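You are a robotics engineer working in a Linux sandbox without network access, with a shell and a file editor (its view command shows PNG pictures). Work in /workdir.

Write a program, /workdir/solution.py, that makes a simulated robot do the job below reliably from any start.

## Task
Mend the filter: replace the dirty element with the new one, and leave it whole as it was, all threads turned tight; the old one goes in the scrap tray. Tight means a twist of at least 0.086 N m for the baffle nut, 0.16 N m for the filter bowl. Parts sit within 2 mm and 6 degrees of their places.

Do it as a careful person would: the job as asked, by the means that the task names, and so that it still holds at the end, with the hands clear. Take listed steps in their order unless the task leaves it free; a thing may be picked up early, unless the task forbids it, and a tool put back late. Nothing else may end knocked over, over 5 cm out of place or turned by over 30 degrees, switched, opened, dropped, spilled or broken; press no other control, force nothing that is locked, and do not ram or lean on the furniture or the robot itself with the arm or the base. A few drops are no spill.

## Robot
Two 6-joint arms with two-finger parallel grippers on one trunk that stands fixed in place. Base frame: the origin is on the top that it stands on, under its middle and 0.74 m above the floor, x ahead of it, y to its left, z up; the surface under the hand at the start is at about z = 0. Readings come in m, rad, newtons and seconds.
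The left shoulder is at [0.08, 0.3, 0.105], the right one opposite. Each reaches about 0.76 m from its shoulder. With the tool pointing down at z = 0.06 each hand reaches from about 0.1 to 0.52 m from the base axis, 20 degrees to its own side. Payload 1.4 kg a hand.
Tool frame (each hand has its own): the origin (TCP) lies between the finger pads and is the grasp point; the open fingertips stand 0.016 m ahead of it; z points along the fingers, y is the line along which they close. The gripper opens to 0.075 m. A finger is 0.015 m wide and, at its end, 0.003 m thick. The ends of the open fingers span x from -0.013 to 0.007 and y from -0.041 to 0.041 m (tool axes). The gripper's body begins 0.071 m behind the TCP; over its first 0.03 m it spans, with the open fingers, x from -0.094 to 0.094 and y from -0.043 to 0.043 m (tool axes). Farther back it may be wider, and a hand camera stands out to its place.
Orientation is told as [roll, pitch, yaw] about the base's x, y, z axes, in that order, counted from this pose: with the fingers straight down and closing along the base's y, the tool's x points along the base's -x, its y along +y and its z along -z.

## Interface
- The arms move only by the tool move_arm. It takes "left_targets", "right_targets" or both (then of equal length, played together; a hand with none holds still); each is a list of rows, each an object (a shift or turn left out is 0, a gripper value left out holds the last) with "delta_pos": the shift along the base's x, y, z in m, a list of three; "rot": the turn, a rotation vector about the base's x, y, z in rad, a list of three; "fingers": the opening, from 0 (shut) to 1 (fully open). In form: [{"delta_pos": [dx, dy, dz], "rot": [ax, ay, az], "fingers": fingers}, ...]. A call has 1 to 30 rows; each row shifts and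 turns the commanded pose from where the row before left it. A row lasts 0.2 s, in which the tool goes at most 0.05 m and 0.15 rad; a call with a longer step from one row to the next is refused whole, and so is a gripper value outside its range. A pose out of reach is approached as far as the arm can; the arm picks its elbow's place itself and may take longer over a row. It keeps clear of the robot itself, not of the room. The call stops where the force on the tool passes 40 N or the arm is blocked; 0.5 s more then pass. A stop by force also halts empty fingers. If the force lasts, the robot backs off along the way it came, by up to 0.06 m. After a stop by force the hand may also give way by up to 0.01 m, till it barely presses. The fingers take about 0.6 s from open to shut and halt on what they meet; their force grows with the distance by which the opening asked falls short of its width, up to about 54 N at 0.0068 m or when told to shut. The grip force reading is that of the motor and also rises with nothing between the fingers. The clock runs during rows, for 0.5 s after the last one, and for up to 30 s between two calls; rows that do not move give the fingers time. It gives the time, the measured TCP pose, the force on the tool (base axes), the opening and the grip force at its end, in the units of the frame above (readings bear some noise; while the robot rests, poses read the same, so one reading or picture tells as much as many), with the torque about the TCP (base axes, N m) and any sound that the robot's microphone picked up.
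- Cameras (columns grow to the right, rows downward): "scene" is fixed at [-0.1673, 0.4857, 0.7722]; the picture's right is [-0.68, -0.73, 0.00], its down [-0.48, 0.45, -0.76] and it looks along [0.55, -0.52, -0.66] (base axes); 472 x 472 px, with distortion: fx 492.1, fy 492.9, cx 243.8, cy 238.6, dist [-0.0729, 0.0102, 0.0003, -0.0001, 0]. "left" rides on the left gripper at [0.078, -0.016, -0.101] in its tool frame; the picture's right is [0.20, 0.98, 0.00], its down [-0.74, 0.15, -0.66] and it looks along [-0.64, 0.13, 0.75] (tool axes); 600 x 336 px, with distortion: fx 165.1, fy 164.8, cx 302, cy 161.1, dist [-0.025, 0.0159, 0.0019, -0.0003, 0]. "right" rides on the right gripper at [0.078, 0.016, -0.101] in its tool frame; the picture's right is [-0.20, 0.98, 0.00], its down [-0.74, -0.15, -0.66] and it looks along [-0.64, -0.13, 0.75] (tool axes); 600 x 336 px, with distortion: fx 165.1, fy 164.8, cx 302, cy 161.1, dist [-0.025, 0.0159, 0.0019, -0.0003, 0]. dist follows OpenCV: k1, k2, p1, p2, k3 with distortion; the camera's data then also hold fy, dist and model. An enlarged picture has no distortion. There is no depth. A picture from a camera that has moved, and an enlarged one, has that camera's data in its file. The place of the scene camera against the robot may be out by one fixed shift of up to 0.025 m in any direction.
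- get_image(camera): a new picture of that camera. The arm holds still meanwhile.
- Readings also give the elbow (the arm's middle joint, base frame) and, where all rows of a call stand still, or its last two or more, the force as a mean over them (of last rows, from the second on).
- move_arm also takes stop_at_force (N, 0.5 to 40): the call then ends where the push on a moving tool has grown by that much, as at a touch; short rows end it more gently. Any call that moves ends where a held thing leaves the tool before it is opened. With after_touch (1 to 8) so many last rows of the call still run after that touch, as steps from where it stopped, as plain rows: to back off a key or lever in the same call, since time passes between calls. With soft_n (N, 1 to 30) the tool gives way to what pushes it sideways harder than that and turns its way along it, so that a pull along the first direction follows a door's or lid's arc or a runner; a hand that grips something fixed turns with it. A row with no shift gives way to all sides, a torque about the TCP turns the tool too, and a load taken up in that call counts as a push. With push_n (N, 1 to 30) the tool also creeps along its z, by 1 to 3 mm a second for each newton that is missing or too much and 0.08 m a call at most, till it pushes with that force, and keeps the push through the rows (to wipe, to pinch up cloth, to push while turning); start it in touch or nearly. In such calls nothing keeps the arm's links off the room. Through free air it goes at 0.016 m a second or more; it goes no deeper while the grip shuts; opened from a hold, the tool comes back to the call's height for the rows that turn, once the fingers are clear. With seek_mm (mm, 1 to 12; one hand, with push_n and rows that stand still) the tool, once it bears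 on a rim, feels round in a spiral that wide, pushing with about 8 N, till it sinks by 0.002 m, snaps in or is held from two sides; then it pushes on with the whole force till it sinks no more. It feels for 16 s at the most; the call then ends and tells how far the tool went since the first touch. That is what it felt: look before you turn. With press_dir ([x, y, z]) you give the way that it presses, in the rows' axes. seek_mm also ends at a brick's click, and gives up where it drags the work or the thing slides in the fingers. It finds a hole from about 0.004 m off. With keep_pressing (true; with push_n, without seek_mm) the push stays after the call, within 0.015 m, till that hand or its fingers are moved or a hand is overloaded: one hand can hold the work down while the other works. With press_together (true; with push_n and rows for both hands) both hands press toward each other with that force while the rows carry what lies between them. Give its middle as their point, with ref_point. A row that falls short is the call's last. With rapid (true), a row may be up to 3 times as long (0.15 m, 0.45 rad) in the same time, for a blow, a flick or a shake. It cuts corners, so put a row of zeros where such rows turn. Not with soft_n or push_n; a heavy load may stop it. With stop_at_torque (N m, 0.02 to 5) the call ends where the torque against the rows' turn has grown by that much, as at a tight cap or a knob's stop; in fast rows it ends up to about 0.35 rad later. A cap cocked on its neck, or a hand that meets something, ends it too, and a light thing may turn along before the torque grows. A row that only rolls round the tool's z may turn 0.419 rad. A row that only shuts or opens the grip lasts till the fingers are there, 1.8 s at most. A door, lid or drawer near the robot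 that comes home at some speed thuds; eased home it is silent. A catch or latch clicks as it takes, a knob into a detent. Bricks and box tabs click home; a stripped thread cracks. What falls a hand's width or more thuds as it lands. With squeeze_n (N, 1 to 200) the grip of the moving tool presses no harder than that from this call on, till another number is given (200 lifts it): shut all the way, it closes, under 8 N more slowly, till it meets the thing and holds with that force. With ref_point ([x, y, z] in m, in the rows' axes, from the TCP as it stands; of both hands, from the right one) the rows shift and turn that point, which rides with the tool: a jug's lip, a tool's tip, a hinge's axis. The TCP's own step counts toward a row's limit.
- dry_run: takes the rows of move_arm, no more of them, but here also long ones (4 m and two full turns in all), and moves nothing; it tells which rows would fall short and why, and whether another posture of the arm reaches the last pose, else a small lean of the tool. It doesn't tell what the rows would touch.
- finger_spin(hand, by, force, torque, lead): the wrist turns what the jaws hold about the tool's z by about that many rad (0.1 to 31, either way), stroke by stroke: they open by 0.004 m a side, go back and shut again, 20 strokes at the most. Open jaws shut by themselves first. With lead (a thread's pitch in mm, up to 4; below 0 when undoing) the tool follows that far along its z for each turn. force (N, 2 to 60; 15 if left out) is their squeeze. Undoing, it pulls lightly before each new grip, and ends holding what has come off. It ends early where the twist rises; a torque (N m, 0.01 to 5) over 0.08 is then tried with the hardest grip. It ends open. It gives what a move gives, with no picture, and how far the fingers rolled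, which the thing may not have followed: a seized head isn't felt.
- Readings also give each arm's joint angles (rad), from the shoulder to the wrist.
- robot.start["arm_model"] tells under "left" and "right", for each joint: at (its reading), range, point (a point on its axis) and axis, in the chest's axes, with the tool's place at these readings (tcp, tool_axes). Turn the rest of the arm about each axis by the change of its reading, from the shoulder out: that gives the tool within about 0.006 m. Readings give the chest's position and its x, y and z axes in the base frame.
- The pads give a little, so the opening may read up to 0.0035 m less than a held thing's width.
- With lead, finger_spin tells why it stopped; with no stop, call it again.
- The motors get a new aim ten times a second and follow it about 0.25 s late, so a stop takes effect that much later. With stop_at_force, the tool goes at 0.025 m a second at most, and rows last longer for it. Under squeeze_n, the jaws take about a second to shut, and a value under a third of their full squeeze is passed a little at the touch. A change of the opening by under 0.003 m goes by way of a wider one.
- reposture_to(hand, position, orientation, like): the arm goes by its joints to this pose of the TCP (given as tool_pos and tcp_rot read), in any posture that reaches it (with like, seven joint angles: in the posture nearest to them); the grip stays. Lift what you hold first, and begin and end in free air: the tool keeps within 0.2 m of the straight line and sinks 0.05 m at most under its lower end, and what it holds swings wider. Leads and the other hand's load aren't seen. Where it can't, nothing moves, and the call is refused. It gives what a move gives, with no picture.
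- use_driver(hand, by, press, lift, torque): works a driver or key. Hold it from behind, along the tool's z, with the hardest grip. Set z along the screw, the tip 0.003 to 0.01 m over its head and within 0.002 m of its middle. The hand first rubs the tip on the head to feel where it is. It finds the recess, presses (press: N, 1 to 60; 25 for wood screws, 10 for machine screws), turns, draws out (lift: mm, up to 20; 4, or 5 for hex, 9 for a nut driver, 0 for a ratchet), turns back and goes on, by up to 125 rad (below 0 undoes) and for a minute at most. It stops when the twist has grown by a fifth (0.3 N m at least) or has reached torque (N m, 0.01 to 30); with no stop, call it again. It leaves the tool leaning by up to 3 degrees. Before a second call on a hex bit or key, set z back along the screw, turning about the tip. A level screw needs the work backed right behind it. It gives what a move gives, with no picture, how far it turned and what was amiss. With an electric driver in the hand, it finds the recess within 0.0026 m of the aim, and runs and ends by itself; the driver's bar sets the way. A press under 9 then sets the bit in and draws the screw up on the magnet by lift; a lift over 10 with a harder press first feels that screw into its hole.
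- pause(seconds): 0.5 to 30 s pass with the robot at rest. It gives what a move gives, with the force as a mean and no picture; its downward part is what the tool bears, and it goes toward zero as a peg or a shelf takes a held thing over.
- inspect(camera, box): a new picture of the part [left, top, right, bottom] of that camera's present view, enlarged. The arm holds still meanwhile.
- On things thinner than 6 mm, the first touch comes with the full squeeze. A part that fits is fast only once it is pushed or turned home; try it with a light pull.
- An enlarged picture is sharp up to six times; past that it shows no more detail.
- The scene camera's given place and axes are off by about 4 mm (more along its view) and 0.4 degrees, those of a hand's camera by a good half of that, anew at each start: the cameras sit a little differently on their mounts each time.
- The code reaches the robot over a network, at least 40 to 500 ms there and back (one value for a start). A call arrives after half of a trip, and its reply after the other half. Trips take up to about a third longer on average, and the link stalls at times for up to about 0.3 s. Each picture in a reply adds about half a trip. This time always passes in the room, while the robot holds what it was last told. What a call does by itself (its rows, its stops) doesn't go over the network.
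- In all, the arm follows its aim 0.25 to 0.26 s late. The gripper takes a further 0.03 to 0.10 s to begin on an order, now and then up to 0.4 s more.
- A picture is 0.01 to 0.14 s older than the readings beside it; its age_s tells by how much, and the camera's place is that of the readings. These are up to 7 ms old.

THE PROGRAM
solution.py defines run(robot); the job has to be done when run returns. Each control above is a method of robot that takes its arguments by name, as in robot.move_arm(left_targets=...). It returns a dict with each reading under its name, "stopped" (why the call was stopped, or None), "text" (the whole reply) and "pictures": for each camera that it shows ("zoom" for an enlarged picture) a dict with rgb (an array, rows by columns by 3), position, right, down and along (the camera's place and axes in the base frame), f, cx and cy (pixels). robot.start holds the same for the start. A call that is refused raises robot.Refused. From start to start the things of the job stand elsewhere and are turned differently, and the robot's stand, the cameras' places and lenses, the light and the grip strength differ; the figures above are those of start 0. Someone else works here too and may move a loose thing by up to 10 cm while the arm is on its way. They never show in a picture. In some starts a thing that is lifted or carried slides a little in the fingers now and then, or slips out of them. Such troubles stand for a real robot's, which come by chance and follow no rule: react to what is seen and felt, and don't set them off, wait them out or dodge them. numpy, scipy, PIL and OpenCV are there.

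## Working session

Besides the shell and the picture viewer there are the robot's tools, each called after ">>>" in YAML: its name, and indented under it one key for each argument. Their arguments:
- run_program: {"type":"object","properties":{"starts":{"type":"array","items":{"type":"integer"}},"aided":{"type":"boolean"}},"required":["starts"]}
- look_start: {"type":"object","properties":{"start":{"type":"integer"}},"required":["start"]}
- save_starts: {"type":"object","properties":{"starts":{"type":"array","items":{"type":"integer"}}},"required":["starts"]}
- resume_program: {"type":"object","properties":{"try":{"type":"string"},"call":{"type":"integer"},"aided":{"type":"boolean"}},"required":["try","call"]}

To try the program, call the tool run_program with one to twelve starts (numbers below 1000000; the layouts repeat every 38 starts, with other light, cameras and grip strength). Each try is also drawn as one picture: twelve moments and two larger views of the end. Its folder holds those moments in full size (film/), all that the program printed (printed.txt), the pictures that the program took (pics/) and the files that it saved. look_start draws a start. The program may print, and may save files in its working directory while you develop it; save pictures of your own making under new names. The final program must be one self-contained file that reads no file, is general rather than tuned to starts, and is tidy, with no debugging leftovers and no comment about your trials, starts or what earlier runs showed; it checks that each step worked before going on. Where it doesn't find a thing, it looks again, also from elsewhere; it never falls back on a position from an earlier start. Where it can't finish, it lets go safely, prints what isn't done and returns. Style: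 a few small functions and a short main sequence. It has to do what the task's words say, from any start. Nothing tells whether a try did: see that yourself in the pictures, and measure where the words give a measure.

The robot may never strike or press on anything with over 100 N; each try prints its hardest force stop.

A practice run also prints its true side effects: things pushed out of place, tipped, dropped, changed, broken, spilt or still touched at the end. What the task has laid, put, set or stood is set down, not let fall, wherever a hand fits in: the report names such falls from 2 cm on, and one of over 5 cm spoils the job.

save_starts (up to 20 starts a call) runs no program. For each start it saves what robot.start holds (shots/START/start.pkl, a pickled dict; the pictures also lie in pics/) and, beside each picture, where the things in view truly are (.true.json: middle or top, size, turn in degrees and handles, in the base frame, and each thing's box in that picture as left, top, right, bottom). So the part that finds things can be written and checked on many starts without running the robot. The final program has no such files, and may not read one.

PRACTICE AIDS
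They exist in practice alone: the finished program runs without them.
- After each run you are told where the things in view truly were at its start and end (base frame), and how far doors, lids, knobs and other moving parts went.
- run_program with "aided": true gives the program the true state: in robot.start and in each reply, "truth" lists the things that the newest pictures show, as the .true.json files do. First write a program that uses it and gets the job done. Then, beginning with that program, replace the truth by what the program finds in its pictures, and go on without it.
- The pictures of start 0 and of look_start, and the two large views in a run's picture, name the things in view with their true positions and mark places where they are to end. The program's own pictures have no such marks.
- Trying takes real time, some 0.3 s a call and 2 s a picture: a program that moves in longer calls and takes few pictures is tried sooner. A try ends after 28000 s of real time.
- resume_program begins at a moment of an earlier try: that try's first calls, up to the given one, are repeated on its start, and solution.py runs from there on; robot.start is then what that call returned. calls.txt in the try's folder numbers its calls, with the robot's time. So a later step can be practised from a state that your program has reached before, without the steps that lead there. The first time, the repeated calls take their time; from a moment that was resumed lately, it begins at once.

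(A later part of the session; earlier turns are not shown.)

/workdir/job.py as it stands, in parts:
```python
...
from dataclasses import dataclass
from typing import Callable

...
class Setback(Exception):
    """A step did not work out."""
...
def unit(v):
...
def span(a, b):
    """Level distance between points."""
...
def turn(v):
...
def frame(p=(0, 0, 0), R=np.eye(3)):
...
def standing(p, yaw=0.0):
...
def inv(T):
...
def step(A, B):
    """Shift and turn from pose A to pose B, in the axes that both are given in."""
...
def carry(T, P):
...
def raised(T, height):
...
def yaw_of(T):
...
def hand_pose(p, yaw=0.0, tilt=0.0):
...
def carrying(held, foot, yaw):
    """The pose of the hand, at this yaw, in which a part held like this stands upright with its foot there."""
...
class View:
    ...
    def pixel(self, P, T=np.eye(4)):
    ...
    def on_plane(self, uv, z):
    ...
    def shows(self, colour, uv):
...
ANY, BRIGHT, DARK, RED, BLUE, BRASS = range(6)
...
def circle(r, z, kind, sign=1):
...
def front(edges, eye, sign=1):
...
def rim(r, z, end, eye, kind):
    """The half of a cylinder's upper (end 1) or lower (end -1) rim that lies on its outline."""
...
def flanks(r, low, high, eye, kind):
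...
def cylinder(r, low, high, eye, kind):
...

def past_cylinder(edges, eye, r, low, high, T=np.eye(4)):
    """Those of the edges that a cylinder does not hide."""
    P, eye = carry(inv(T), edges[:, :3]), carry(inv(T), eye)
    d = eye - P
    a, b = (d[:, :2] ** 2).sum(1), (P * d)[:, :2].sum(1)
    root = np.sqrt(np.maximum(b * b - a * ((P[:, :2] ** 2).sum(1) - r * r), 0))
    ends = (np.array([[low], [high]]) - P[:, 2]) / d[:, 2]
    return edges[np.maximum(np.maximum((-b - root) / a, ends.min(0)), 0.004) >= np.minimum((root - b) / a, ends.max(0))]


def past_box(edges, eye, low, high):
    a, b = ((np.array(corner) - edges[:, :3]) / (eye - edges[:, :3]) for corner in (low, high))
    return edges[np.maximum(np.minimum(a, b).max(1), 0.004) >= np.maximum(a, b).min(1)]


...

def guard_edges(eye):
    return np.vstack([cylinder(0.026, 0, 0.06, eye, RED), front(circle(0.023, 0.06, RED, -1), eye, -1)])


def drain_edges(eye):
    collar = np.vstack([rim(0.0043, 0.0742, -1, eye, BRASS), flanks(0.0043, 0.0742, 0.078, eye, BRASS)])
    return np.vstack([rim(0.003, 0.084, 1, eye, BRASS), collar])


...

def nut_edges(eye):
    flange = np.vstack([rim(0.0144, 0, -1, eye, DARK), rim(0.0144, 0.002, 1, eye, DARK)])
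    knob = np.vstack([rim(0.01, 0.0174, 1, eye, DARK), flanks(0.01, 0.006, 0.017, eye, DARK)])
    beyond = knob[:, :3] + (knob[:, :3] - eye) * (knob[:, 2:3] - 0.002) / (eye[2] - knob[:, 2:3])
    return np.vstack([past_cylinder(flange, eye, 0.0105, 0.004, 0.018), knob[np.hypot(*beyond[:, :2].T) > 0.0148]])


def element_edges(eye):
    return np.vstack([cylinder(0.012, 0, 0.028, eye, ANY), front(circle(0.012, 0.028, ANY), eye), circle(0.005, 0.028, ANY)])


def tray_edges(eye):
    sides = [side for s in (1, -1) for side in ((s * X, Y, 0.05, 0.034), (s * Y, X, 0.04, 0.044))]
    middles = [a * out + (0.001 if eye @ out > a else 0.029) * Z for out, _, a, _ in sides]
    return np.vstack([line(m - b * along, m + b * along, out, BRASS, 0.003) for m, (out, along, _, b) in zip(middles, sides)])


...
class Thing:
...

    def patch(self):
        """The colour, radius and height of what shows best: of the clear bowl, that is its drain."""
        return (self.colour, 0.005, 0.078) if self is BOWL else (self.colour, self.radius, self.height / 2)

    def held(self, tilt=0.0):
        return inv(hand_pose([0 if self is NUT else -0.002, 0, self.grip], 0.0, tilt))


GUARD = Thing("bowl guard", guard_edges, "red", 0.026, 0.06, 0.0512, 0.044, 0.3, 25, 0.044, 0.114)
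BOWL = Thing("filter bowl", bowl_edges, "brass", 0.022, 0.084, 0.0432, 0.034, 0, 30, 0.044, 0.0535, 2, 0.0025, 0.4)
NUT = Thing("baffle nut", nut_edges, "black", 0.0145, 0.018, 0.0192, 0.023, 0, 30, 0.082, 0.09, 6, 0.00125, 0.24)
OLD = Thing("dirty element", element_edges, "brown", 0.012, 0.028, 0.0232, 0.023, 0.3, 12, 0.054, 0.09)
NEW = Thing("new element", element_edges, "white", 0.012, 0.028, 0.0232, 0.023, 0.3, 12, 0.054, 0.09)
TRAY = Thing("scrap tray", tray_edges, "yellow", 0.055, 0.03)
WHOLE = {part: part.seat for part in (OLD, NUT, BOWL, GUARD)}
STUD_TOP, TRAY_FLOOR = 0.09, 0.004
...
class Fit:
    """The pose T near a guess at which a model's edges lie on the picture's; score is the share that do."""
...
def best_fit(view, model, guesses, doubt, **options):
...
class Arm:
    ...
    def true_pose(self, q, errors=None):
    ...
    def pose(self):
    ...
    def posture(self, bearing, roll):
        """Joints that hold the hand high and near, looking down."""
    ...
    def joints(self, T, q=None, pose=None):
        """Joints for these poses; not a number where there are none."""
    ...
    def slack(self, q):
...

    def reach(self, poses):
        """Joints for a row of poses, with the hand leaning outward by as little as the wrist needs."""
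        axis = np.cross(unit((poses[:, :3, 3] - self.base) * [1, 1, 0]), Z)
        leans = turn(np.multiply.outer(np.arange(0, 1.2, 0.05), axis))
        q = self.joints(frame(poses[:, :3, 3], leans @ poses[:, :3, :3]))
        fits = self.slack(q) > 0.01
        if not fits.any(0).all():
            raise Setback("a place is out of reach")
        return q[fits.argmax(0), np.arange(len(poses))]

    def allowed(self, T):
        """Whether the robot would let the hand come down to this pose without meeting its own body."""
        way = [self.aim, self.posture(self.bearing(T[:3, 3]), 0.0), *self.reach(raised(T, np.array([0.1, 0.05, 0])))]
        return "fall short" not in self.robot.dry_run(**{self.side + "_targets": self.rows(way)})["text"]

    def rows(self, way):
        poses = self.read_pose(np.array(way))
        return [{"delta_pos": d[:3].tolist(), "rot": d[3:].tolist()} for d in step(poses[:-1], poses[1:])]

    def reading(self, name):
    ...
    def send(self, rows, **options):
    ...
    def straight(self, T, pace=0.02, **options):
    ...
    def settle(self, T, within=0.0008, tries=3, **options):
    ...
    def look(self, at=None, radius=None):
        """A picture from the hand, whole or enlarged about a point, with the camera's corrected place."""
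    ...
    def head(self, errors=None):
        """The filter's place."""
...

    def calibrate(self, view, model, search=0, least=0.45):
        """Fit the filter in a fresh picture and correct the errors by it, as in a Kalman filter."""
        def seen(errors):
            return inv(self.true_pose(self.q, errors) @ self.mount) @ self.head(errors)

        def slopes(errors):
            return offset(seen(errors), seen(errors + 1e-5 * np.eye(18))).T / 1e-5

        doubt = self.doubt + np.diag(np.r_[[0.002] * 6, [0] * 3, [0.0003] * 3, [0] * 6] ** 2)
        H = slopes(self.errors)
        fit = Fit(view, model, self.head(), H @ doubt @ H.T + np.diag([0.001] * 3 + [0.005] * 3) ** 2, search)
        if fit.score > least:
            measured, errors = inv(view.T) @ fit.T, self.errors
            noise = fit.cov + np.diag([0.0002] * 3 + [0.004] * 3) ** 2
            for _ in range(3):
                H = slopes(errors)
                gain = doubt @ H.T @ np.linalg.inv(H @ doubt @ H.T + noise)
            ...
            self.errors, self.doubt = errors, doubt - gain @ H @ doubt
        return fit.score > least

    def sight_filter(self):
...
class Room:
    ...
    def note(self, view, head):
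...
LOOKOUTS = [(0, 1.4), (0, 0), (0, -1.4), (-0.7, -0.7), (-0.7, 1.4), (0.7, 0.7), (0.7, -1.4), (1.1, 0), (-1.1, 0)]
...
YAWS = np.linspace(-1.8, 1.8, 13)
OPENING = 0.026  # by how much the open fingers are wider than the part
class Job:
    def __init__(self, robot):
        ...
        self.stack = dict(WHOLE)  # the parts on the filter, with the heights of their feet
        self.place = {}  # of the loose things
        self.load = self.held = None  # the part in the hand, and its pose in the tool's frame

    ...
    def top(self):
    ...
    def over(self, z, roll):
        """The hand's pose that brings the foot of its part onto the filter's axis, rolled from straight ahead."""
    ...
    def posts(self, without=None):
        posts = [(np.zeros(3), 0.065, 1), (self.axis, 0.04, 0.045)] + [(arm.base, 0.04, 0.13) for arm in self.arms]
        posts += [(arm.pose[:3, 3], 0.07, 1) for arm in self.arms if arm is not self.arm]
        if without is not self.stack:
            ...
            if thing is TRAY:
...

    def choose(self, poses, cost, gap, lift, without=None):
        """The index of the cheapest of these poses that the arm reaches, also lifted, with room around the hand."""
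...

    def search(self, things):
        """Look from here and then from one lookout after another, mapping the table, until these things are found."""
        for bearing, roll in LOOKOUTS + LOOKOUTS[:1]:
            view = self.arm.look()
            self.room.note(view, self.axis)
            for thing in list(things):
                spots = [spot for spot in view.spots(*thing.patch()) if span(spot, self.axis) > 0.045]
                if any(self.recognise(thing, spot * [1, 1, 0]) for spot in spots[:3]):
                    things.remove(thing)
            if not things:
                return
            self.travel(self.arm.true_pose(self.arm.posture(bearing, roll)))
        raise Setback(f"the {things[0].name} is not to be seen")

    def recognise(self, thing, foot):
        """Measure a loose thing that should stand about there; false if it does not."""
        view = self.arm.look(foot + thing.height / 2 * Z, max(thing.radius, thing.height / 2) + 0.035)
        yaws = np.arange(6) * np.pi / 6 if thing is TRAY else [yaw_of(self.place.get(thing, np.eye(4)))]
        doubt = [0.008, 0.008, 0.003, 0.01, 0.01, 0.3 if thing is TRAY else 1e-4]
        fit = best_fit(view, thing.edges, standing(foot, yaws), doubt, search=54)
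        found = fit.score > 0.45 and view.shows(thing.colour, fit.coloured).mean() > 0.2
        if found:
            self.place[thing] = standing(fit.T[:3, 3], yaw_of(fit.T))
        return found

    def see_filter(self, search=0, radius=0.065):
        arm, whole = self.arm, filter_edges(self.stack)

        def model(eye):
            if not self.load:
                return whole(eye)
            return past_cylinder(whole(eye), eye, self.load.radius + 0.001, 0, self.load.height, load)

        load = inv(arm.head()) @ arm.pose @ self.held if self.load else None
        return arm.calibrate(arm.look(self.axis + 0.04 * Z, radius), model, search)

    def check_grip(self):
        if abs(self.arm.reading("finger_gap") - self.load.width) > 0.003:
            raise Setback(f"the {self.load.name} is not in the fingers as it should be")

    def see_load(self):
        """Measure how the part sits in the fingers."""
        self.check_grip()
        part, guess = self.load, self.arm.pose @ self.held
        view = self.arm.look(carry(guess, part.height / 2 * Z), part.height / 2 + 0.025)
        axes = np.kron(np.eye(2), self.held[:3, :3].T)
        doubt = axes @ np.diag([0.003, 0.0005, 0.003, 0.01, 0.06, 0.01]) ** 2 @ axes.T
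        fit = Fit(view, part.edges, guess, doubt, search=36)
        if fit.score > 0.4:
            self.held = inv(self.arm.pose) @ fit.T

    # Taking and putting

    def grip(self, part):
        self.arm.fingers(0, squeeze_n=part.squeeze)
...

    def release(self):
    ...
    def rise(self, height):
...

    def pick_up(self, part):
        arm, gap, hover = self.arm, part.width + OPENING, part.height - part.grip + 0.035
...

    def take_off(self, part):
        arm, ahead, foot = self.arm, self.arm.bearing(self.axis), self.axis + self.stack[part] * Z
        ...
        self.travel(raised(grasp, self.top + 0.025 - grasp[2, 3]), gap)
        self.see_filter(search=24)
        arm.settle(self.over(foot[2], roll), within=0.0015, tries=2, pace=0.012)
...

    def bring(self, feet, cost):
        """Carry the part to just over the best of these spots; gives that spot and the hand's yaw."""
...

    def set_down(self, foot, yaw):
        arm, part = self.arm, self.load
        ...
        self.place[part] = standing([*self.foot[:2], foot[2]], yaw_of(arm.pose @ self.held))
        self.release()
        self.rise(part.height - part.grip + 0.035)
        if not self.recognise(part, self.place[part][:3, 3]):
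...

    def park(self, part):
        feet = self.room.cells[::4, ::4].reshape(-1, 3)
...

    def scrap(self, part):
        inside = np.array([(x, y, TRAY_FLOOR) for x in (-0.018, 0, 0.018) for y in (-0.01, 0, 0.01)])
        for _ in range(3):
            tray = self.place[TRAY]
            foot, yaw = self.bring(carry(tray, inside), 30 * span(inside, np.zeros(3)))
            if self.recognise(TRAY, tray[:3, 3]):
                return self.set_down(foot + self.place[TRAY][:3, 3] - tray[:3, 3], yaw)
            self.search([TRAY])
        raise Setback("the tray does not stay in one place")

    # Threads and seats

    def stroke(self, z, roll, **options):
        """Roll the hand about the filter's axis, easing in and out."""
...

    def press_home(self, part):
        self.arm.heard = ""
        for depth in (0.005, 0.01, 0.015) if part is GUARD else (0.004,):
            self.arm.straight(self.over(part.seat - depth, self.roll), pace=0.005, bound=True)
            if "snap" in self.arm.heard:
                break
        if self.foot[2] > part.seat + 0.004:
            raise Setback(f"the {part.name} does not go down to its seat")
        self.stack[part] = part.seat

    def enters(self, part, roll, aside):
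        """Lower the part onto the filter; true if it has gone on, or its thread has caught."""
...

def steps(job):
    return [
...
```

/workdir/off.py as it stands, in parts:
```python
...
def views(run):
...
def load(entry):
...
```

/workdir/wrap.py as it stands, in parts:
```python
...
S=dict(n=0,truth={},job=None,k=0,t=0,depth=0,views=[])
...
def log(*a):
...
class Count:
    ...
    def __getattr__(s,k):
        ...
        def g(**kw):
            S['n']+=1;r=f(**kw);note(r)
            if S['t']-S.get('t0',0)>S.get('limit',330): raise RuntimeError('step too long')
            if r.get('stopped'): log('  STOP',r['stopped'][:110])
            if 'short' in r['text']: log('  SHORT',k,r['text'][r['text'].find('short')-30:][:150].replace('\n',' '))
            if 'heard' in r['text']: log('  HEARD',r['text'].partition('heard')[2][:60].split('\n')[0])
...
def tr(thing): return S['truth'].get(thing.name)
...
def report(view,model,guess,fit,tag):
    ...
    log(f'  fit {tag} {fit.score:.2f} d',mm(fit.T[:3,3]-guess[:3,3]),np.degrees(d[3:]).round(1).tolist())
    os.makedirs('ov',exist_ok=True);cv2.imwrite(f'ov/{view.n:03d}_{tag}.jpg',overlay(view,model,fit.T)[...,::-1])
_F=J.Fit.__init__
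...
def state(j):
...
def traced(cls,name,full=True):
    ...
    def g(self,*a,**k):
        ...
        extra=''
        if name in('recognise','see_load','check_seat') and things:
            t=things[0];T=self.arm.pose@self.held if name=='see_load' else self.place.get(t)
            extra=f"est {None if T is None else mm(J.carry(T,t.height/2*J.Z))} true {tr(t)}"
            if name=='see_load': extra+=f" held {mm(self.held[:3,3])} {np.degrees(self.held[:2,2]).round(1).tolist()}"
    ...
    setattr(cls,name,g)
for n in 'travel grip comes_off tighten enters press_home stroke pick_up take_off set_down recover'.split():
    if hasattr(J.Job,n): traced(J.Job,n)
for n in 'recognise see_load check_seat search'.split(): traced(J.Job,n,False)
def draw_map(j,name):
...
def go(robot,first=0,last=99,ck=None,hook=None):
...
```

View /tmp/a.png

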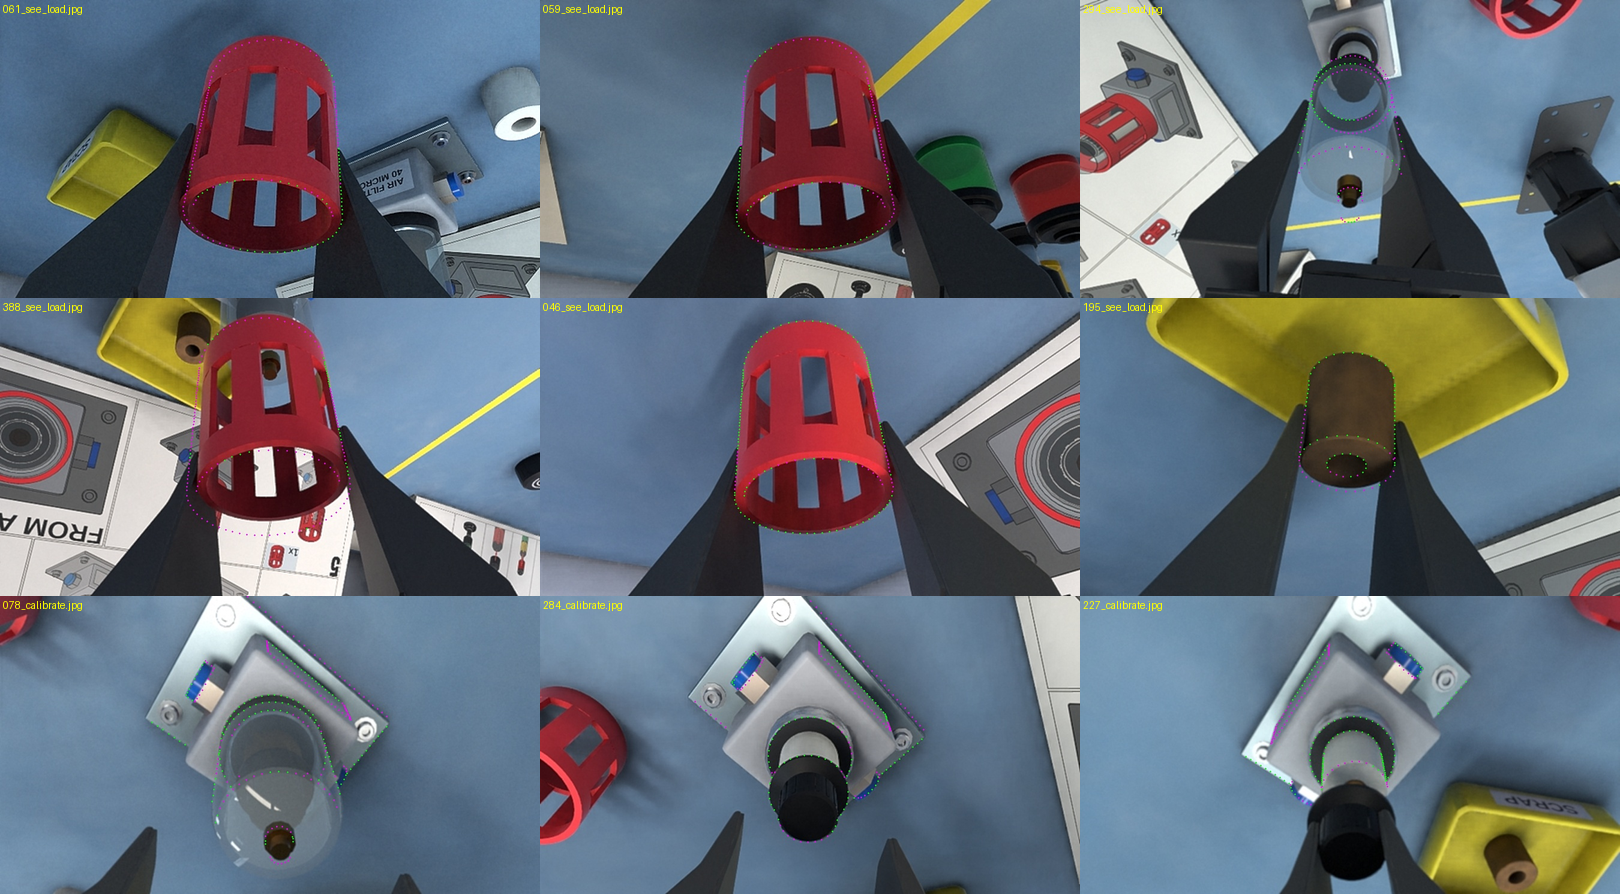

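```bash
cd /workdir && cp job.py job_v1.py && python - <<'EOF'
s=open('job.py').read()
def rep(a,b,n=1):
    global s
    assert s.count(a)==n,(a,s.count(a))
    s=s.replace(a,b)
def between(a,b,new):
    global s
    i=s.index(a);k=s.index(b,i)
    s=s[:i]+new+s[k:]
between('def past_cylinder','def past_box','''def past_cylinder(edges, eye, r, low, high, T=np.eye(4), behind=False):
    """Those of the edges that a cylinder does not hide, nor, if asked, stand behind."""
    P, eye = carry(inv(T), edges[:, :3]), carry(inv(T), eye)
    d = eye - P
    a, b = (d[:, :2] ** 2).sum(1), (P * d)[:, :2].sum(1)
    root = np.sqrt(np.maximum(b * b - a * ((P[:, :2] ** 2).sum(1) - r * r), 0))
    ends = (np.array([[low], [high]]) - P[:, 2]) / d[:, 2]
    first, last = np.maximum((-b - root) / a, ends.min(0)), np.minimum((root - b) / a, ends.max(0))
    return edges[np.maximum(first, -1 if behind else 0.004) >= last]


''')
between('def guard_edges','def drain_edges','''def guard_edges(eye):
    inner = [front(circle(0.023, 0.06, RED, -1), eye, -1)] * int(eye[2] > 0.08)
    return np.vstack([cylinder(0.026, 0, 0.06, eye, RED), *inner])


''')
between('def nut_edges','def tray_edges','''def nut_edges(eye):
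    flange = np.vstack([rim(0.0144, 0, -1, eye, DARK), rim(0.0144, 0.002, 1, eye, DARK)])
    knob = np.vstack([rim(0.01, 0.0174, 1, eye, DARK), flanks(0.01, 0.006, 0.017, eye, DARK)])
    return np.vstack([past_cylinder(flange, eye, 0.0105, 0.0025, 0.018, behind=True),
                      past_cylinder(knob, eye, 0.0148, 0, 0.002, behind=True)])


def element_edges(eye):
    face = [front(circle(0.012, 0.028, ANY), eye), circle(0.005, 0.028, ANY)] * int(eye[2] > 0.05)
    return np.vstack([cylinder(0.012, 0, 0.028, eye, ANY), *face])


''')
between('    def patch(self)','    def held(self','''    def patch(self):
        """The radius and height of what shows its colour: of the clear bowl, that is the drain."""
        return (0.005, 0.078) if self is BOWL else (self.radius, self.height / 2)

    def leans(self):
        """The angles from upright at which it can come to rest."""
        return {TRAY: [0], NUT: [0, 1.84, np.pi]}.get(self, [0, np.pi / 2])

    def resting(self, lean):
        """Its pose with its middle over the origin and its top fallen toward x."""
        height = abs(self.radius * np.sin(lean) + self.height / 2 * np.cos(lean))
        return frame(height * Z, turn(lean * Y)) @ frame(-self.height / 2 * Z)

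''')
rep('30, 0.082, 0.09, 6','36, 0.082, 0.09, 6')
between('    def reach(self','    def rows(self','''    def reach(self, poses):
        """Joints for a row of poses, with the hand leaning and giving way outward by as little as the wrist needs."""
        out, leans = unit((poses[:, :3, 3] - self.base) * [1, 1, 0]), np.arange(0, 1.2, 0.05)[:, None, None]
        q = self.joints(frame(poses[:, :3, 3] + 0.06 * leans * out, turn(leans * np.cross(out, Z)) @ poses[:, :3, :3]))
        fits = self.slack(q) > 0.01
        if not fits.any(0).all():
            raise Setback("a place is out of reach")
        return q[fits.argmax(0), np.arange(len(poses))]

    def allowed(self, T):
        """Whether the robot would let the hand come down to this pose without meeting its own body."""
        try:
            down = self.reach(raised(T, np.array([0.1, 0.05, 0])))
        except Setback:
            return False
        way = [*np.linspace(self.aim, self.posture(self.bearing(T[:3, 3]), 0.0), 12), *down]
        return "fall short" not in self.robot.dry_run(**{self.side + "_targets": self.rows(way)})["text"]

''')
rep("def calibrate(self, view, model, search=0, least=0.45):","def calibrate(self, view, model, search):")
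rep("        if fit.score > least:\n","        sure = fit.score > (0.45 if search > 30 else 0.36)\n        if sure:\n")
rep("        return fit.score > least\n","        return sure\n")
rep("        self.place = {}  # of the loose things\n","        self.place, self.lean = {}, {}  # where the loose things rest, and how far from upright\n")
between('    def search(self','    def see_filter','''    def search(self, things):
        """Look from here and then from one lookout after another, mapping the table, until these things are found."""
        for bearing, roll in LOOKOUTS + LOOKOUTS[:1]:
            view = self.arm.look()
            self.room.note(view, self.axis)
            for thing in list(things):
                spots = [spot for spot in view.spots(thing.colour, *thing.patch()) if span(spot, self.axis) > 0.035]
                if any(self.identify(thing, spot) for spot in spots[:3]):
                    things.remove(thing)
            if not things:
                return
            self.travel(self.arm.true_pose(self.arm.posture(bearing, roll)))
        raise Setback(f"the {things[0].name} is not to be seen")

    def identify(self, thing, spot):
        """Whether a patch of its colour is the thing, in any of the ways that it can rest."""
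        view, guesses = self.arm.look(spot, thing.height + thing.radius + 0.015), {}
        for lean in thing.leans():
            patch = carry(thing.resting(lean), thing.patch()[1] * Z)
            yaws = np.arange(12) * np.pi / 6 if lean or thing is TRAY else np.zeros(1)
            guesses[lean] = standing(view.on_plane(view.pixel(spot), patch[2]), yaws) @ frame(-patch)
        return self.measure(thing, view, guesses)

    def confirm(self, thing):
        """Whether a loose thing is still about where it was."""
        T, lean = self.place[thing], self.lean[thing]
        view = self.arm.look(carry(T, thing.height / 2 * Z), max(thing.radius, thing.height / 2) + 0.035)
        return self.measure(thing, view, {lean: [T]})

    def measure(self, thing, view, guesses):
        """Fit a loose thing from these guesses for each lean, and note its place if it is there."""
        fits = {}
        for lean, poses in guesses.items():
            doubt = [0.008, 0.008, 0.005, 0.01, 0.01, 0.3 if lean or thing is TRAY else 1e-4]
            fit = best_fit(view, partial(placed, thing.edges, thing.resting(lean)), poses, doubt, search=54)
            if fit.score > (0.5 if lean else 0.45) and view.shows(thing.colour, fit.coloured).mean() > 0.2:
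                fits[lean] = fit
        if fits:
            lean = self.lean[thing] = max(fits, key=lambda lean: fits[lean].score - 0.05 * lean)
            self.place[thing] = standing(fits[lean].T[:3, 3], yaw_of(fits[lean].T))
        return bool(fits)

    def height_on_filter(self, part):
        """The height at which the part is seen on the filter, or None."""
        seat = self.arm.head() @ frame(part.seat * Z)
        view = self.arm.look(carry(seat, part.height / 2 * Z), part.height / 2 + 0.025)
        fit = best_fit(view, part.edges, raised(seat, np.array([0, 0.007])), [0.001, 0.001, 0.004, 0.01, 0.01, 1e-4], search=24)
        if fit.score > 0.35 and view.shows(part.colour, fit.coloured).mean() > 0.2:
            return fit.T[2, 3]

    def locate(self, part):
        """Find a part anew, on the filter or else on the table."""
        self.travel(hand_pose(self.axis + 0.17 * Z, self.arm.bearing(self.axis), 0.3))
        self.see_filter(search=24)
        z = self.height_on_filter(part)
        if z is None:
            self.search([part])
        else:
            self.stack[part] = z

''')
rep("from typing import Callable","from functools import partial\nfrom typing import Callable")
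rep("def see_filter(self, search=0, radius=0.065):","def see_filter(self, search=24, radius=0.065):")
s=s.replace("self.see_filter(search=24)","self.see_filter()")
between('    def check_grip','    # Taking and putting','''    def check_grip(self):
        excess = self.arm.reading("finger_gap") - self.load.width
        if not -0.003 < excess < (0.012 if self.lean.get(self.load) else 0.003):
            raise Setback(f"the {self.load.name} is not in the fingers as it should be")

    def see_load(self):
        """Measure how the part sits in the fingers, through which it may have slid."""
        self.check_grip()
        part, guess = self.load, self.arm.pose @ frame(-self.held[1, 3] * Y) @ self.held
        view = self.arm.look(carry(guess, part.height / 2 * Z), part.height / 2 + 0.025)
        axes = np.kron(np.eye(2), self.held[:3, :3].T)
        doubt = axes @ np.diag([0.003, 0.0006, 0.003, 0.01, 0.06, 0.01]) ** 2 @ axes.T
        fit = best_fit(view, part.edges, raised(guess, np.arange(0, -0.022, -0.004)), doubt, search=24)
        if fit.score < 0.35:
            raise Setback(f"the {part.name} sits askew in the fingers")
        self.held = inv(self.arm.pose) @ fit.T

''')
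between('    def pick_up','    def take_off','''    def grasps(self, part):
        """Poses in which to take a loose part, and their costs. A lying one is taken aslant, from behind its top."""
        T, lean = self.place[part], self.lean[part]
        if not lean:
            tilts = part.tilt + np.array([0, 0.2, 0.4, -0.3, -0.5])[:, None]
            poses = carrying(part.held(tilts), T[:3, 3], self.arm.bearing(T[:3, 3]) + YAWS)
            return poses, 4 * abs(tilts - part.tilt) + 0.3 * abs(YAWS)
        tilts = np.array([0.72, -0.55, 0.45, -0.3, 0.15, -0.05])
        point = carry(part.resting(lean), min(0.7 * part.height, part.grip) * Z)
        poses = T @ hand_pose(point, np.pi * (tilts > 0), tilts) @ frame(min(point[2] - 0.02, 0) * Z)
        return poses, -5 * abs(tilts)

    def pick_up(self, part):
        """Take a loose part; one that lies is stood up first."""
        arm, gap, hover = self.arm, part.width + OPENING, part.height - part.grip + 0.035
        for _ in range(7):
            poses, cost = self.grasps(part)
            planned = poses[self.choose(poses, cost, gap, 0.02, without=part)]
            self.held = inv(planned) @ self.place[part]
            self.travel(raised(planned, hover), gap)
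            if not self.confirm(part):
                self.search([part])
                continue
            grasp = self.place[part] @ inv(self.held)
            if np.linalg.norm(step(planned, grasp) * [1, 1, 1, 0.04, 0.04, 0.04]) > 0.009:
                continue
            arm.straight(raised(grasp, hover - 0.02))
            arm.settle(grasp, within=0.0015, tries=2, pace=0.01)
            self.grip(part)
            del self.place[part]
            if not self.lean[part]:
                return
            tilt = -np.arcsin(grasp[2, 0])
            self.held = part.held(np.clip(tilt - np.sign(tilt) * np.pi / 2, -0.63, 0.8))
            self.park(part)
        raise Setback(f"the {part.name} does not keep still")

''')
between('    def set_down','    def park','''    def let_go(self):
        """Take back any push, open, and lift the fingers clear of the part."""
        height = self.load.height + 0.035 - (self.arm.pose[2, 3] - self.foot[2])
        self.arm.straight(self.arm.pose)
        self.release()
        self.rise(height)

    def set_down(self, foot, yaw):
        """Lower the part step by step until the hand lags behind, and let go."""
        arm, part = self.arm, self.load
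        arm.swing(arm.reach(raised(carrying(self.held, foot, yaw), np.array([0.032, 0.022]))))
        for z in np.arange(0.016, -0.03, -0.004):
            arm.straight(carrying(self.held, foot + z * Z, yaw), pace=0.005, bound=True)
            if self.foot[2] > foot[2] + z + 0.005:
                break
        if self.foot[2] > foot[2] + 0.027:
            self.spoilt.append((foot, 0.02, 0.03))
            raise Setback(f"something lies under the {part.name}")
        self.place[part], self.lean[part] = standing(self.foot, yaw_of(arm.pose @ self.held)), 0
        self.let_go()
        if not self.confirm(part):
            self.search([part])

''')
rep("        self.load = self.held = None","        self.spoilt = []  # posts where something unseen was felt\n        self.load = self.held = None")
rep("for arm in self.arms if arm is not self.arm]","for arm in self.arms if arm is not self.arm] + self.spoilt")
between('    def scrap','    # Threads and seats','''    def scrap(self, part):
        inside = np.array([(x, y, TRAY_FLOOR) for x in (-0.018, 0, 0.018) for y in (-0.01, 0, 0.01)])
        for _ in range(4):
            tray = self.place[TRAY]
            foot, yaw = self.bring(carry(tray, inside), 30 * span(inside, np.zeros(3)))
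            if self.confirm(TRAY):
                self.set_down(carry(self.place[TRAY] @ inv(tray), foot), yaw)
                break
            self.search([TRAY])
        if self.load or (abs(carry(inv(self.place[TRAY]), self.place[part][:3, 3])[:2]) > [0.043, 0.033]).any():
            raise Setback(f"the {part.name} is not in the tray")

''')
between('    def press_home','    def enters','''    def press_home(self, part):
        """Push the part down to its seat; the guard has to be heard snapping in."""
        self.arm.heard = ""
        for depth in (0.004, 0.009, 0.014):
            self.arm.straight(self.over(part.seat - depth, self.roll), pace=0.005, bound=True)
            if part is not GUARD or "snap" in self.arm.heard:
                self.stack[part] = part.seat
                return
        raise Setback(f"the {part.name} does not snap in")

''')
between('''        self.release()
        self.rise(self.top''','def steps','''        self.let_go()
        self.see_filter()
        z = self.height_on_filter(part)
        if z is None or z > part.seat + 0.004:
            raise Setback(f"the {part.name} is not seen in its seat")

    # Whole steps

    def free_hand(self):
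        """Stand down what the hand still carries, or else open it and lift it clear."""
        gap = self.arm.reading("finger_gap")
        if self.load and self.load not in self.stack and gap > self.load.width - 0.003:
            self.park(self.load)
        elif self.load:
            self.release()
            self.rise(0.04)

    def move(self, part, deliver):
        """Take a part from where it is and deliver it. After a setback, find it anew and start over."""
        for attempt in range(6):
            try:
                if attempt:
                    self.free_hand()
                    self.stack.pop(part, None)
                    self.place.pop(part, None)
                    self.locate(part)
                (self.take_off if part in self.stack else self.pick_up)(part)
                return deliver(part)
            except Setback as setback:
                print(f"Setback with the {part.name}: {setback}")
        raise Setback(f"too many setbacks with the {part.name}")

    def withdraw(self):
        self.free_hand()
        self.travel(self.arm.true_pose(self.arm.posture(0, 0)))


''')
open('job.py','w').write(s)
s=open('wrap.py').read()
rep("if name in('recognise','see_load','check_seat') and things:","if name in('measure','see_load','height_on_filter') and things:")
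rep("T=self.arm.pose@self.held if name=='see_load' else self.place.get(t)","T=self.arm.pose@self.held if name=='see_load' else self.place[t]@t.resting(self.lean[t]) if t in self.place else None")
rep("true {tr(t)}\"","lean {self.lean.get(t,0):.1f} true {tr(t)}\"+(f' z {r}' if name[0]=='h' else '')")
rep("set_down recover'","set_down free_hand let_go'")
rep("'recognise see_load check_seat search'","'measure see_load height_on_filter search'")
rep("cv2.imwrite(f'ov/{view.n:03d}_{tag}.jpg'","S['k']=S['k']+1 if S.get('kn')==view.n else 0;S['kn']=view.n;cv2.imwrite(f'ov/{view.n:03d}_{tag}{S[\"k\"] or \"\"}.jpg'")
rep("            if 'short' in r['text']:","            if 'short' in r['text'] and (k!='dry_run' or S.get('verbose')):")
s+='''

def dropper(plan):
    """plan: {step: n}: open the fingers in the n-th loaded travel of that step, part of the way along."""
    T=J.Job.travel;state=dict(step=None,n=0)
    def travel(self,goal,gap=None):
        if self.load and state['step'] in plan and not self.lean.get(self.load):
            frac,wait=plan.pop(state['step'])
            sw=self.arm.swing
            def swing(stops,**k):
                n=max(1,int(round(frac*len(stops))));sw(stops[:n])
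                a=self.arm;rs=np.random.RandomState(S['n']);d=rs.randn(3)*[1,1,0];d=d/np.linalg.norm(d)*wait
                a.send([dict(delta_pos=d.tolist(),fingers=1.0),dict(delta_pos=d.tolist()),dict(delta_pos=(-d).tolist()),dict(delta_pos=(-d).tolist(),fingers=0.)]+[{}]*4)
                log('DROPPED',self.load.name);raise J.Setback('dropped on purpose')
            self.arm.swing=swing
            try: return T(self,goal,gap)
            finally: del self.arm.swing
        return T(self,goal,gap)
    J.Job.travel=travel
    def hook(j,i): state['step']=i
    return hook
'''
open('wrap.py','w').write(s)
EOF
python - <<'EOF'
import os;os.chdir('/tmp')
import sys;sys.path.insert(0,'/workdir')
import job as J,numpy as np
for t in(.5,-.3):
    g=J.hand_pose([0,0,0],1.,t);print(-np.arcsin(g[2,0]))
EOF
cat > t10.py <<'EOF'
# offline: see_load on slid parts, identify on survey pictures
from off import *
import time
def sl(run,n):
    V=views(run);v=load(V[n]);return v
for run,n,part,held in [('runs/021_start29',388,J.GUARD,J.GUARD.held(.3)),('runs/021_start17',294,J.BOWL,J.BOWL.held()),('runs/021_start1',61,J.GUARD,J.GUARD.held(.3)),('runs/021_start17',227,J.NUT,J.NUT.held()),('runs/021_start17',180,J.NUT,J.NUT.held()),('runs/021_start17',209,J.NEW,J.NEW.held(.3))]:
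    v=sl(run,n);guess=v.pose@held;axes=np.kron(np.eye(2),held[:3,:3].T)
    doubt=axes@np.diag([0.003, 0.0006, 0.003, 0.01, 0.06, 0.01])**2@axes.T
    t=time.time();fs=[J.Fit(v,part.edges,g,doubt,search=24) for g in J.raised(guess,np.arange(0,-.022,-.004))]
    print(part.name,round(time.time()-t,2),[(round(f.score,2),round((f.T-guess)[2,3]*1e3,1)) for f in fs])
EOF
python t10.py | sed 's/np.float64//g'
```

```text
0.5
-0.3
bowl guard 0.13 [((0.32), (-0.8)), ((0.54), (-13.0)), ((0.54), (-13.0)), ((0.54), (-13.0)), ((0.54), (-13.1)), ((0.53), (-15.0))]
filter bowl 0.17 [((0.34), (-4.3)), ((0.71), (-11.4)), ((0.69), (-11.6)), ((0.69), (-11.8)), ((0.7), (-12.0)), ((0.7), (-12.3))]
bowl guard 0.13 [((0.69), (1.6)), ((0.68), (1.6)), ((0.53), (0.0)), ((0.37), (-7.2)), ((0.32), (-15.2)), ((0.33), (-19.3))]
baffle nut 0.09 [((0.78), (3.2)), ((0.44), (-0.7)), ((0.37), (-4.9)), ((0.16), (-11.5)), ((0.09), (-14.1)), ((0.1), (-19.5))]
baffle nut 0.08 [((0.79), (-4.5)), ((0.79), (-4.8)), ((0.79), (-5.2)), ((0.51), (-8.4)), ((0.33), (-13.3)), ((0.11), (-19.6))]
new element 0.11 [((0.6), (-0.9)), ((0.6), (-1.0)), ((0.6), (-1.1)), ((0.29), (-8.0)), ((0.24), (-14.2)), ((0.23), (-16.9))]
```

```bash
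cd /workdir && cat > solution.py <<'EOF'
import sys,os; sys.path.insert(0,'/workdir')
import wrap
PLANS={12:{},14:{8:(.25,.01)},11:{6:(.25,.01)},29:{7:(.25,.01)},18:{1:(.7,.015),5:(.25,.015)},19:{2:(.7,.01),6:(.3,.01)},21:{3:(.6,.01),7:(.2,.015)},23:{4:(.6,.015),8:(.2,.02)},
 24:{3:(.1,.0),5:(.3,.02)},27:{5:(.2,.02),6:(.2,.02),7:(.3,.0)},28:{2:(.1,0.),4:(.1,.0)},32:{5:(1.,.0),6:(1.,.0)}}
def run(robot):
    print(os.getcwd())
    s=int(os.getcwd().split('start')[-1]) if 'start' in os.getcwd() else None
    if s is None: raise SystemExit
    wrap.go(robot,hook=wrap.dropper(dict(PLANS[s])))
EOF
sed -i "s/S.get('limit',330)/S.get('limit',380)/" wrap.py; grep -rn "getcwd\|/runs/" runs/021_start11/log.txt | head -3; cat runs/021_start11/printed.txt | head -2; ls -la runs/021_start11 | head -20
```

```text
Setback with the baffle nut: something lies under the baffle nut
Setback with the baffle nut: something lies under the baffle nut
total 33384
drwxr-xr-x  5 agent agent    4096 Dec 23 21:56 .
drwxr-xr-x 57 agent agent    4096 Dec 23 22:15 ..
-rw-r--r--  1 agent agent    3652 Jan  1  1970 calls.txt
-rw-r--r--  1 agent agent 8751938 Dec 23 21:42 ck_0.pkl
-rw-r--r--  1 agent agent 8085306 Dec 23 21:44 ck_1.pkl
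-rw-r--r--  1 agent agent 8085623 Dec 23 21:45 ck_2.pkl
-rw-r--r--  1 agent agent 8085767 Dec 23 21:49 ck_3.pkl
drwxr-xr-x  2 agent agent    4096 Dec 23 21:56 film
-rw-r--r--  1 agent agent 1083370 Jan  1  1970 film.png
-rw-r--r--  1 agent agent   13949 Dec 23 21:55 log.txt
-rw-r--r--  1 agent agent   14745 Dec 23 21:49 map.png
drwxr-xr-x  2 agent agent    4096 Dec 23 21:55 ov
drwxr-xr-x  2 agent agent    4096 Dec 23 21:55 pics
-rw-r--r--  1 agent agent     396 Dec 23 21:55 printed.txt
-rw-r--r--  1 agent agent      89 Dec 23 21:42 solution.py
-rw-r--r--  1 agent agent   12420 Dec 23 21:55 views.pkl
```

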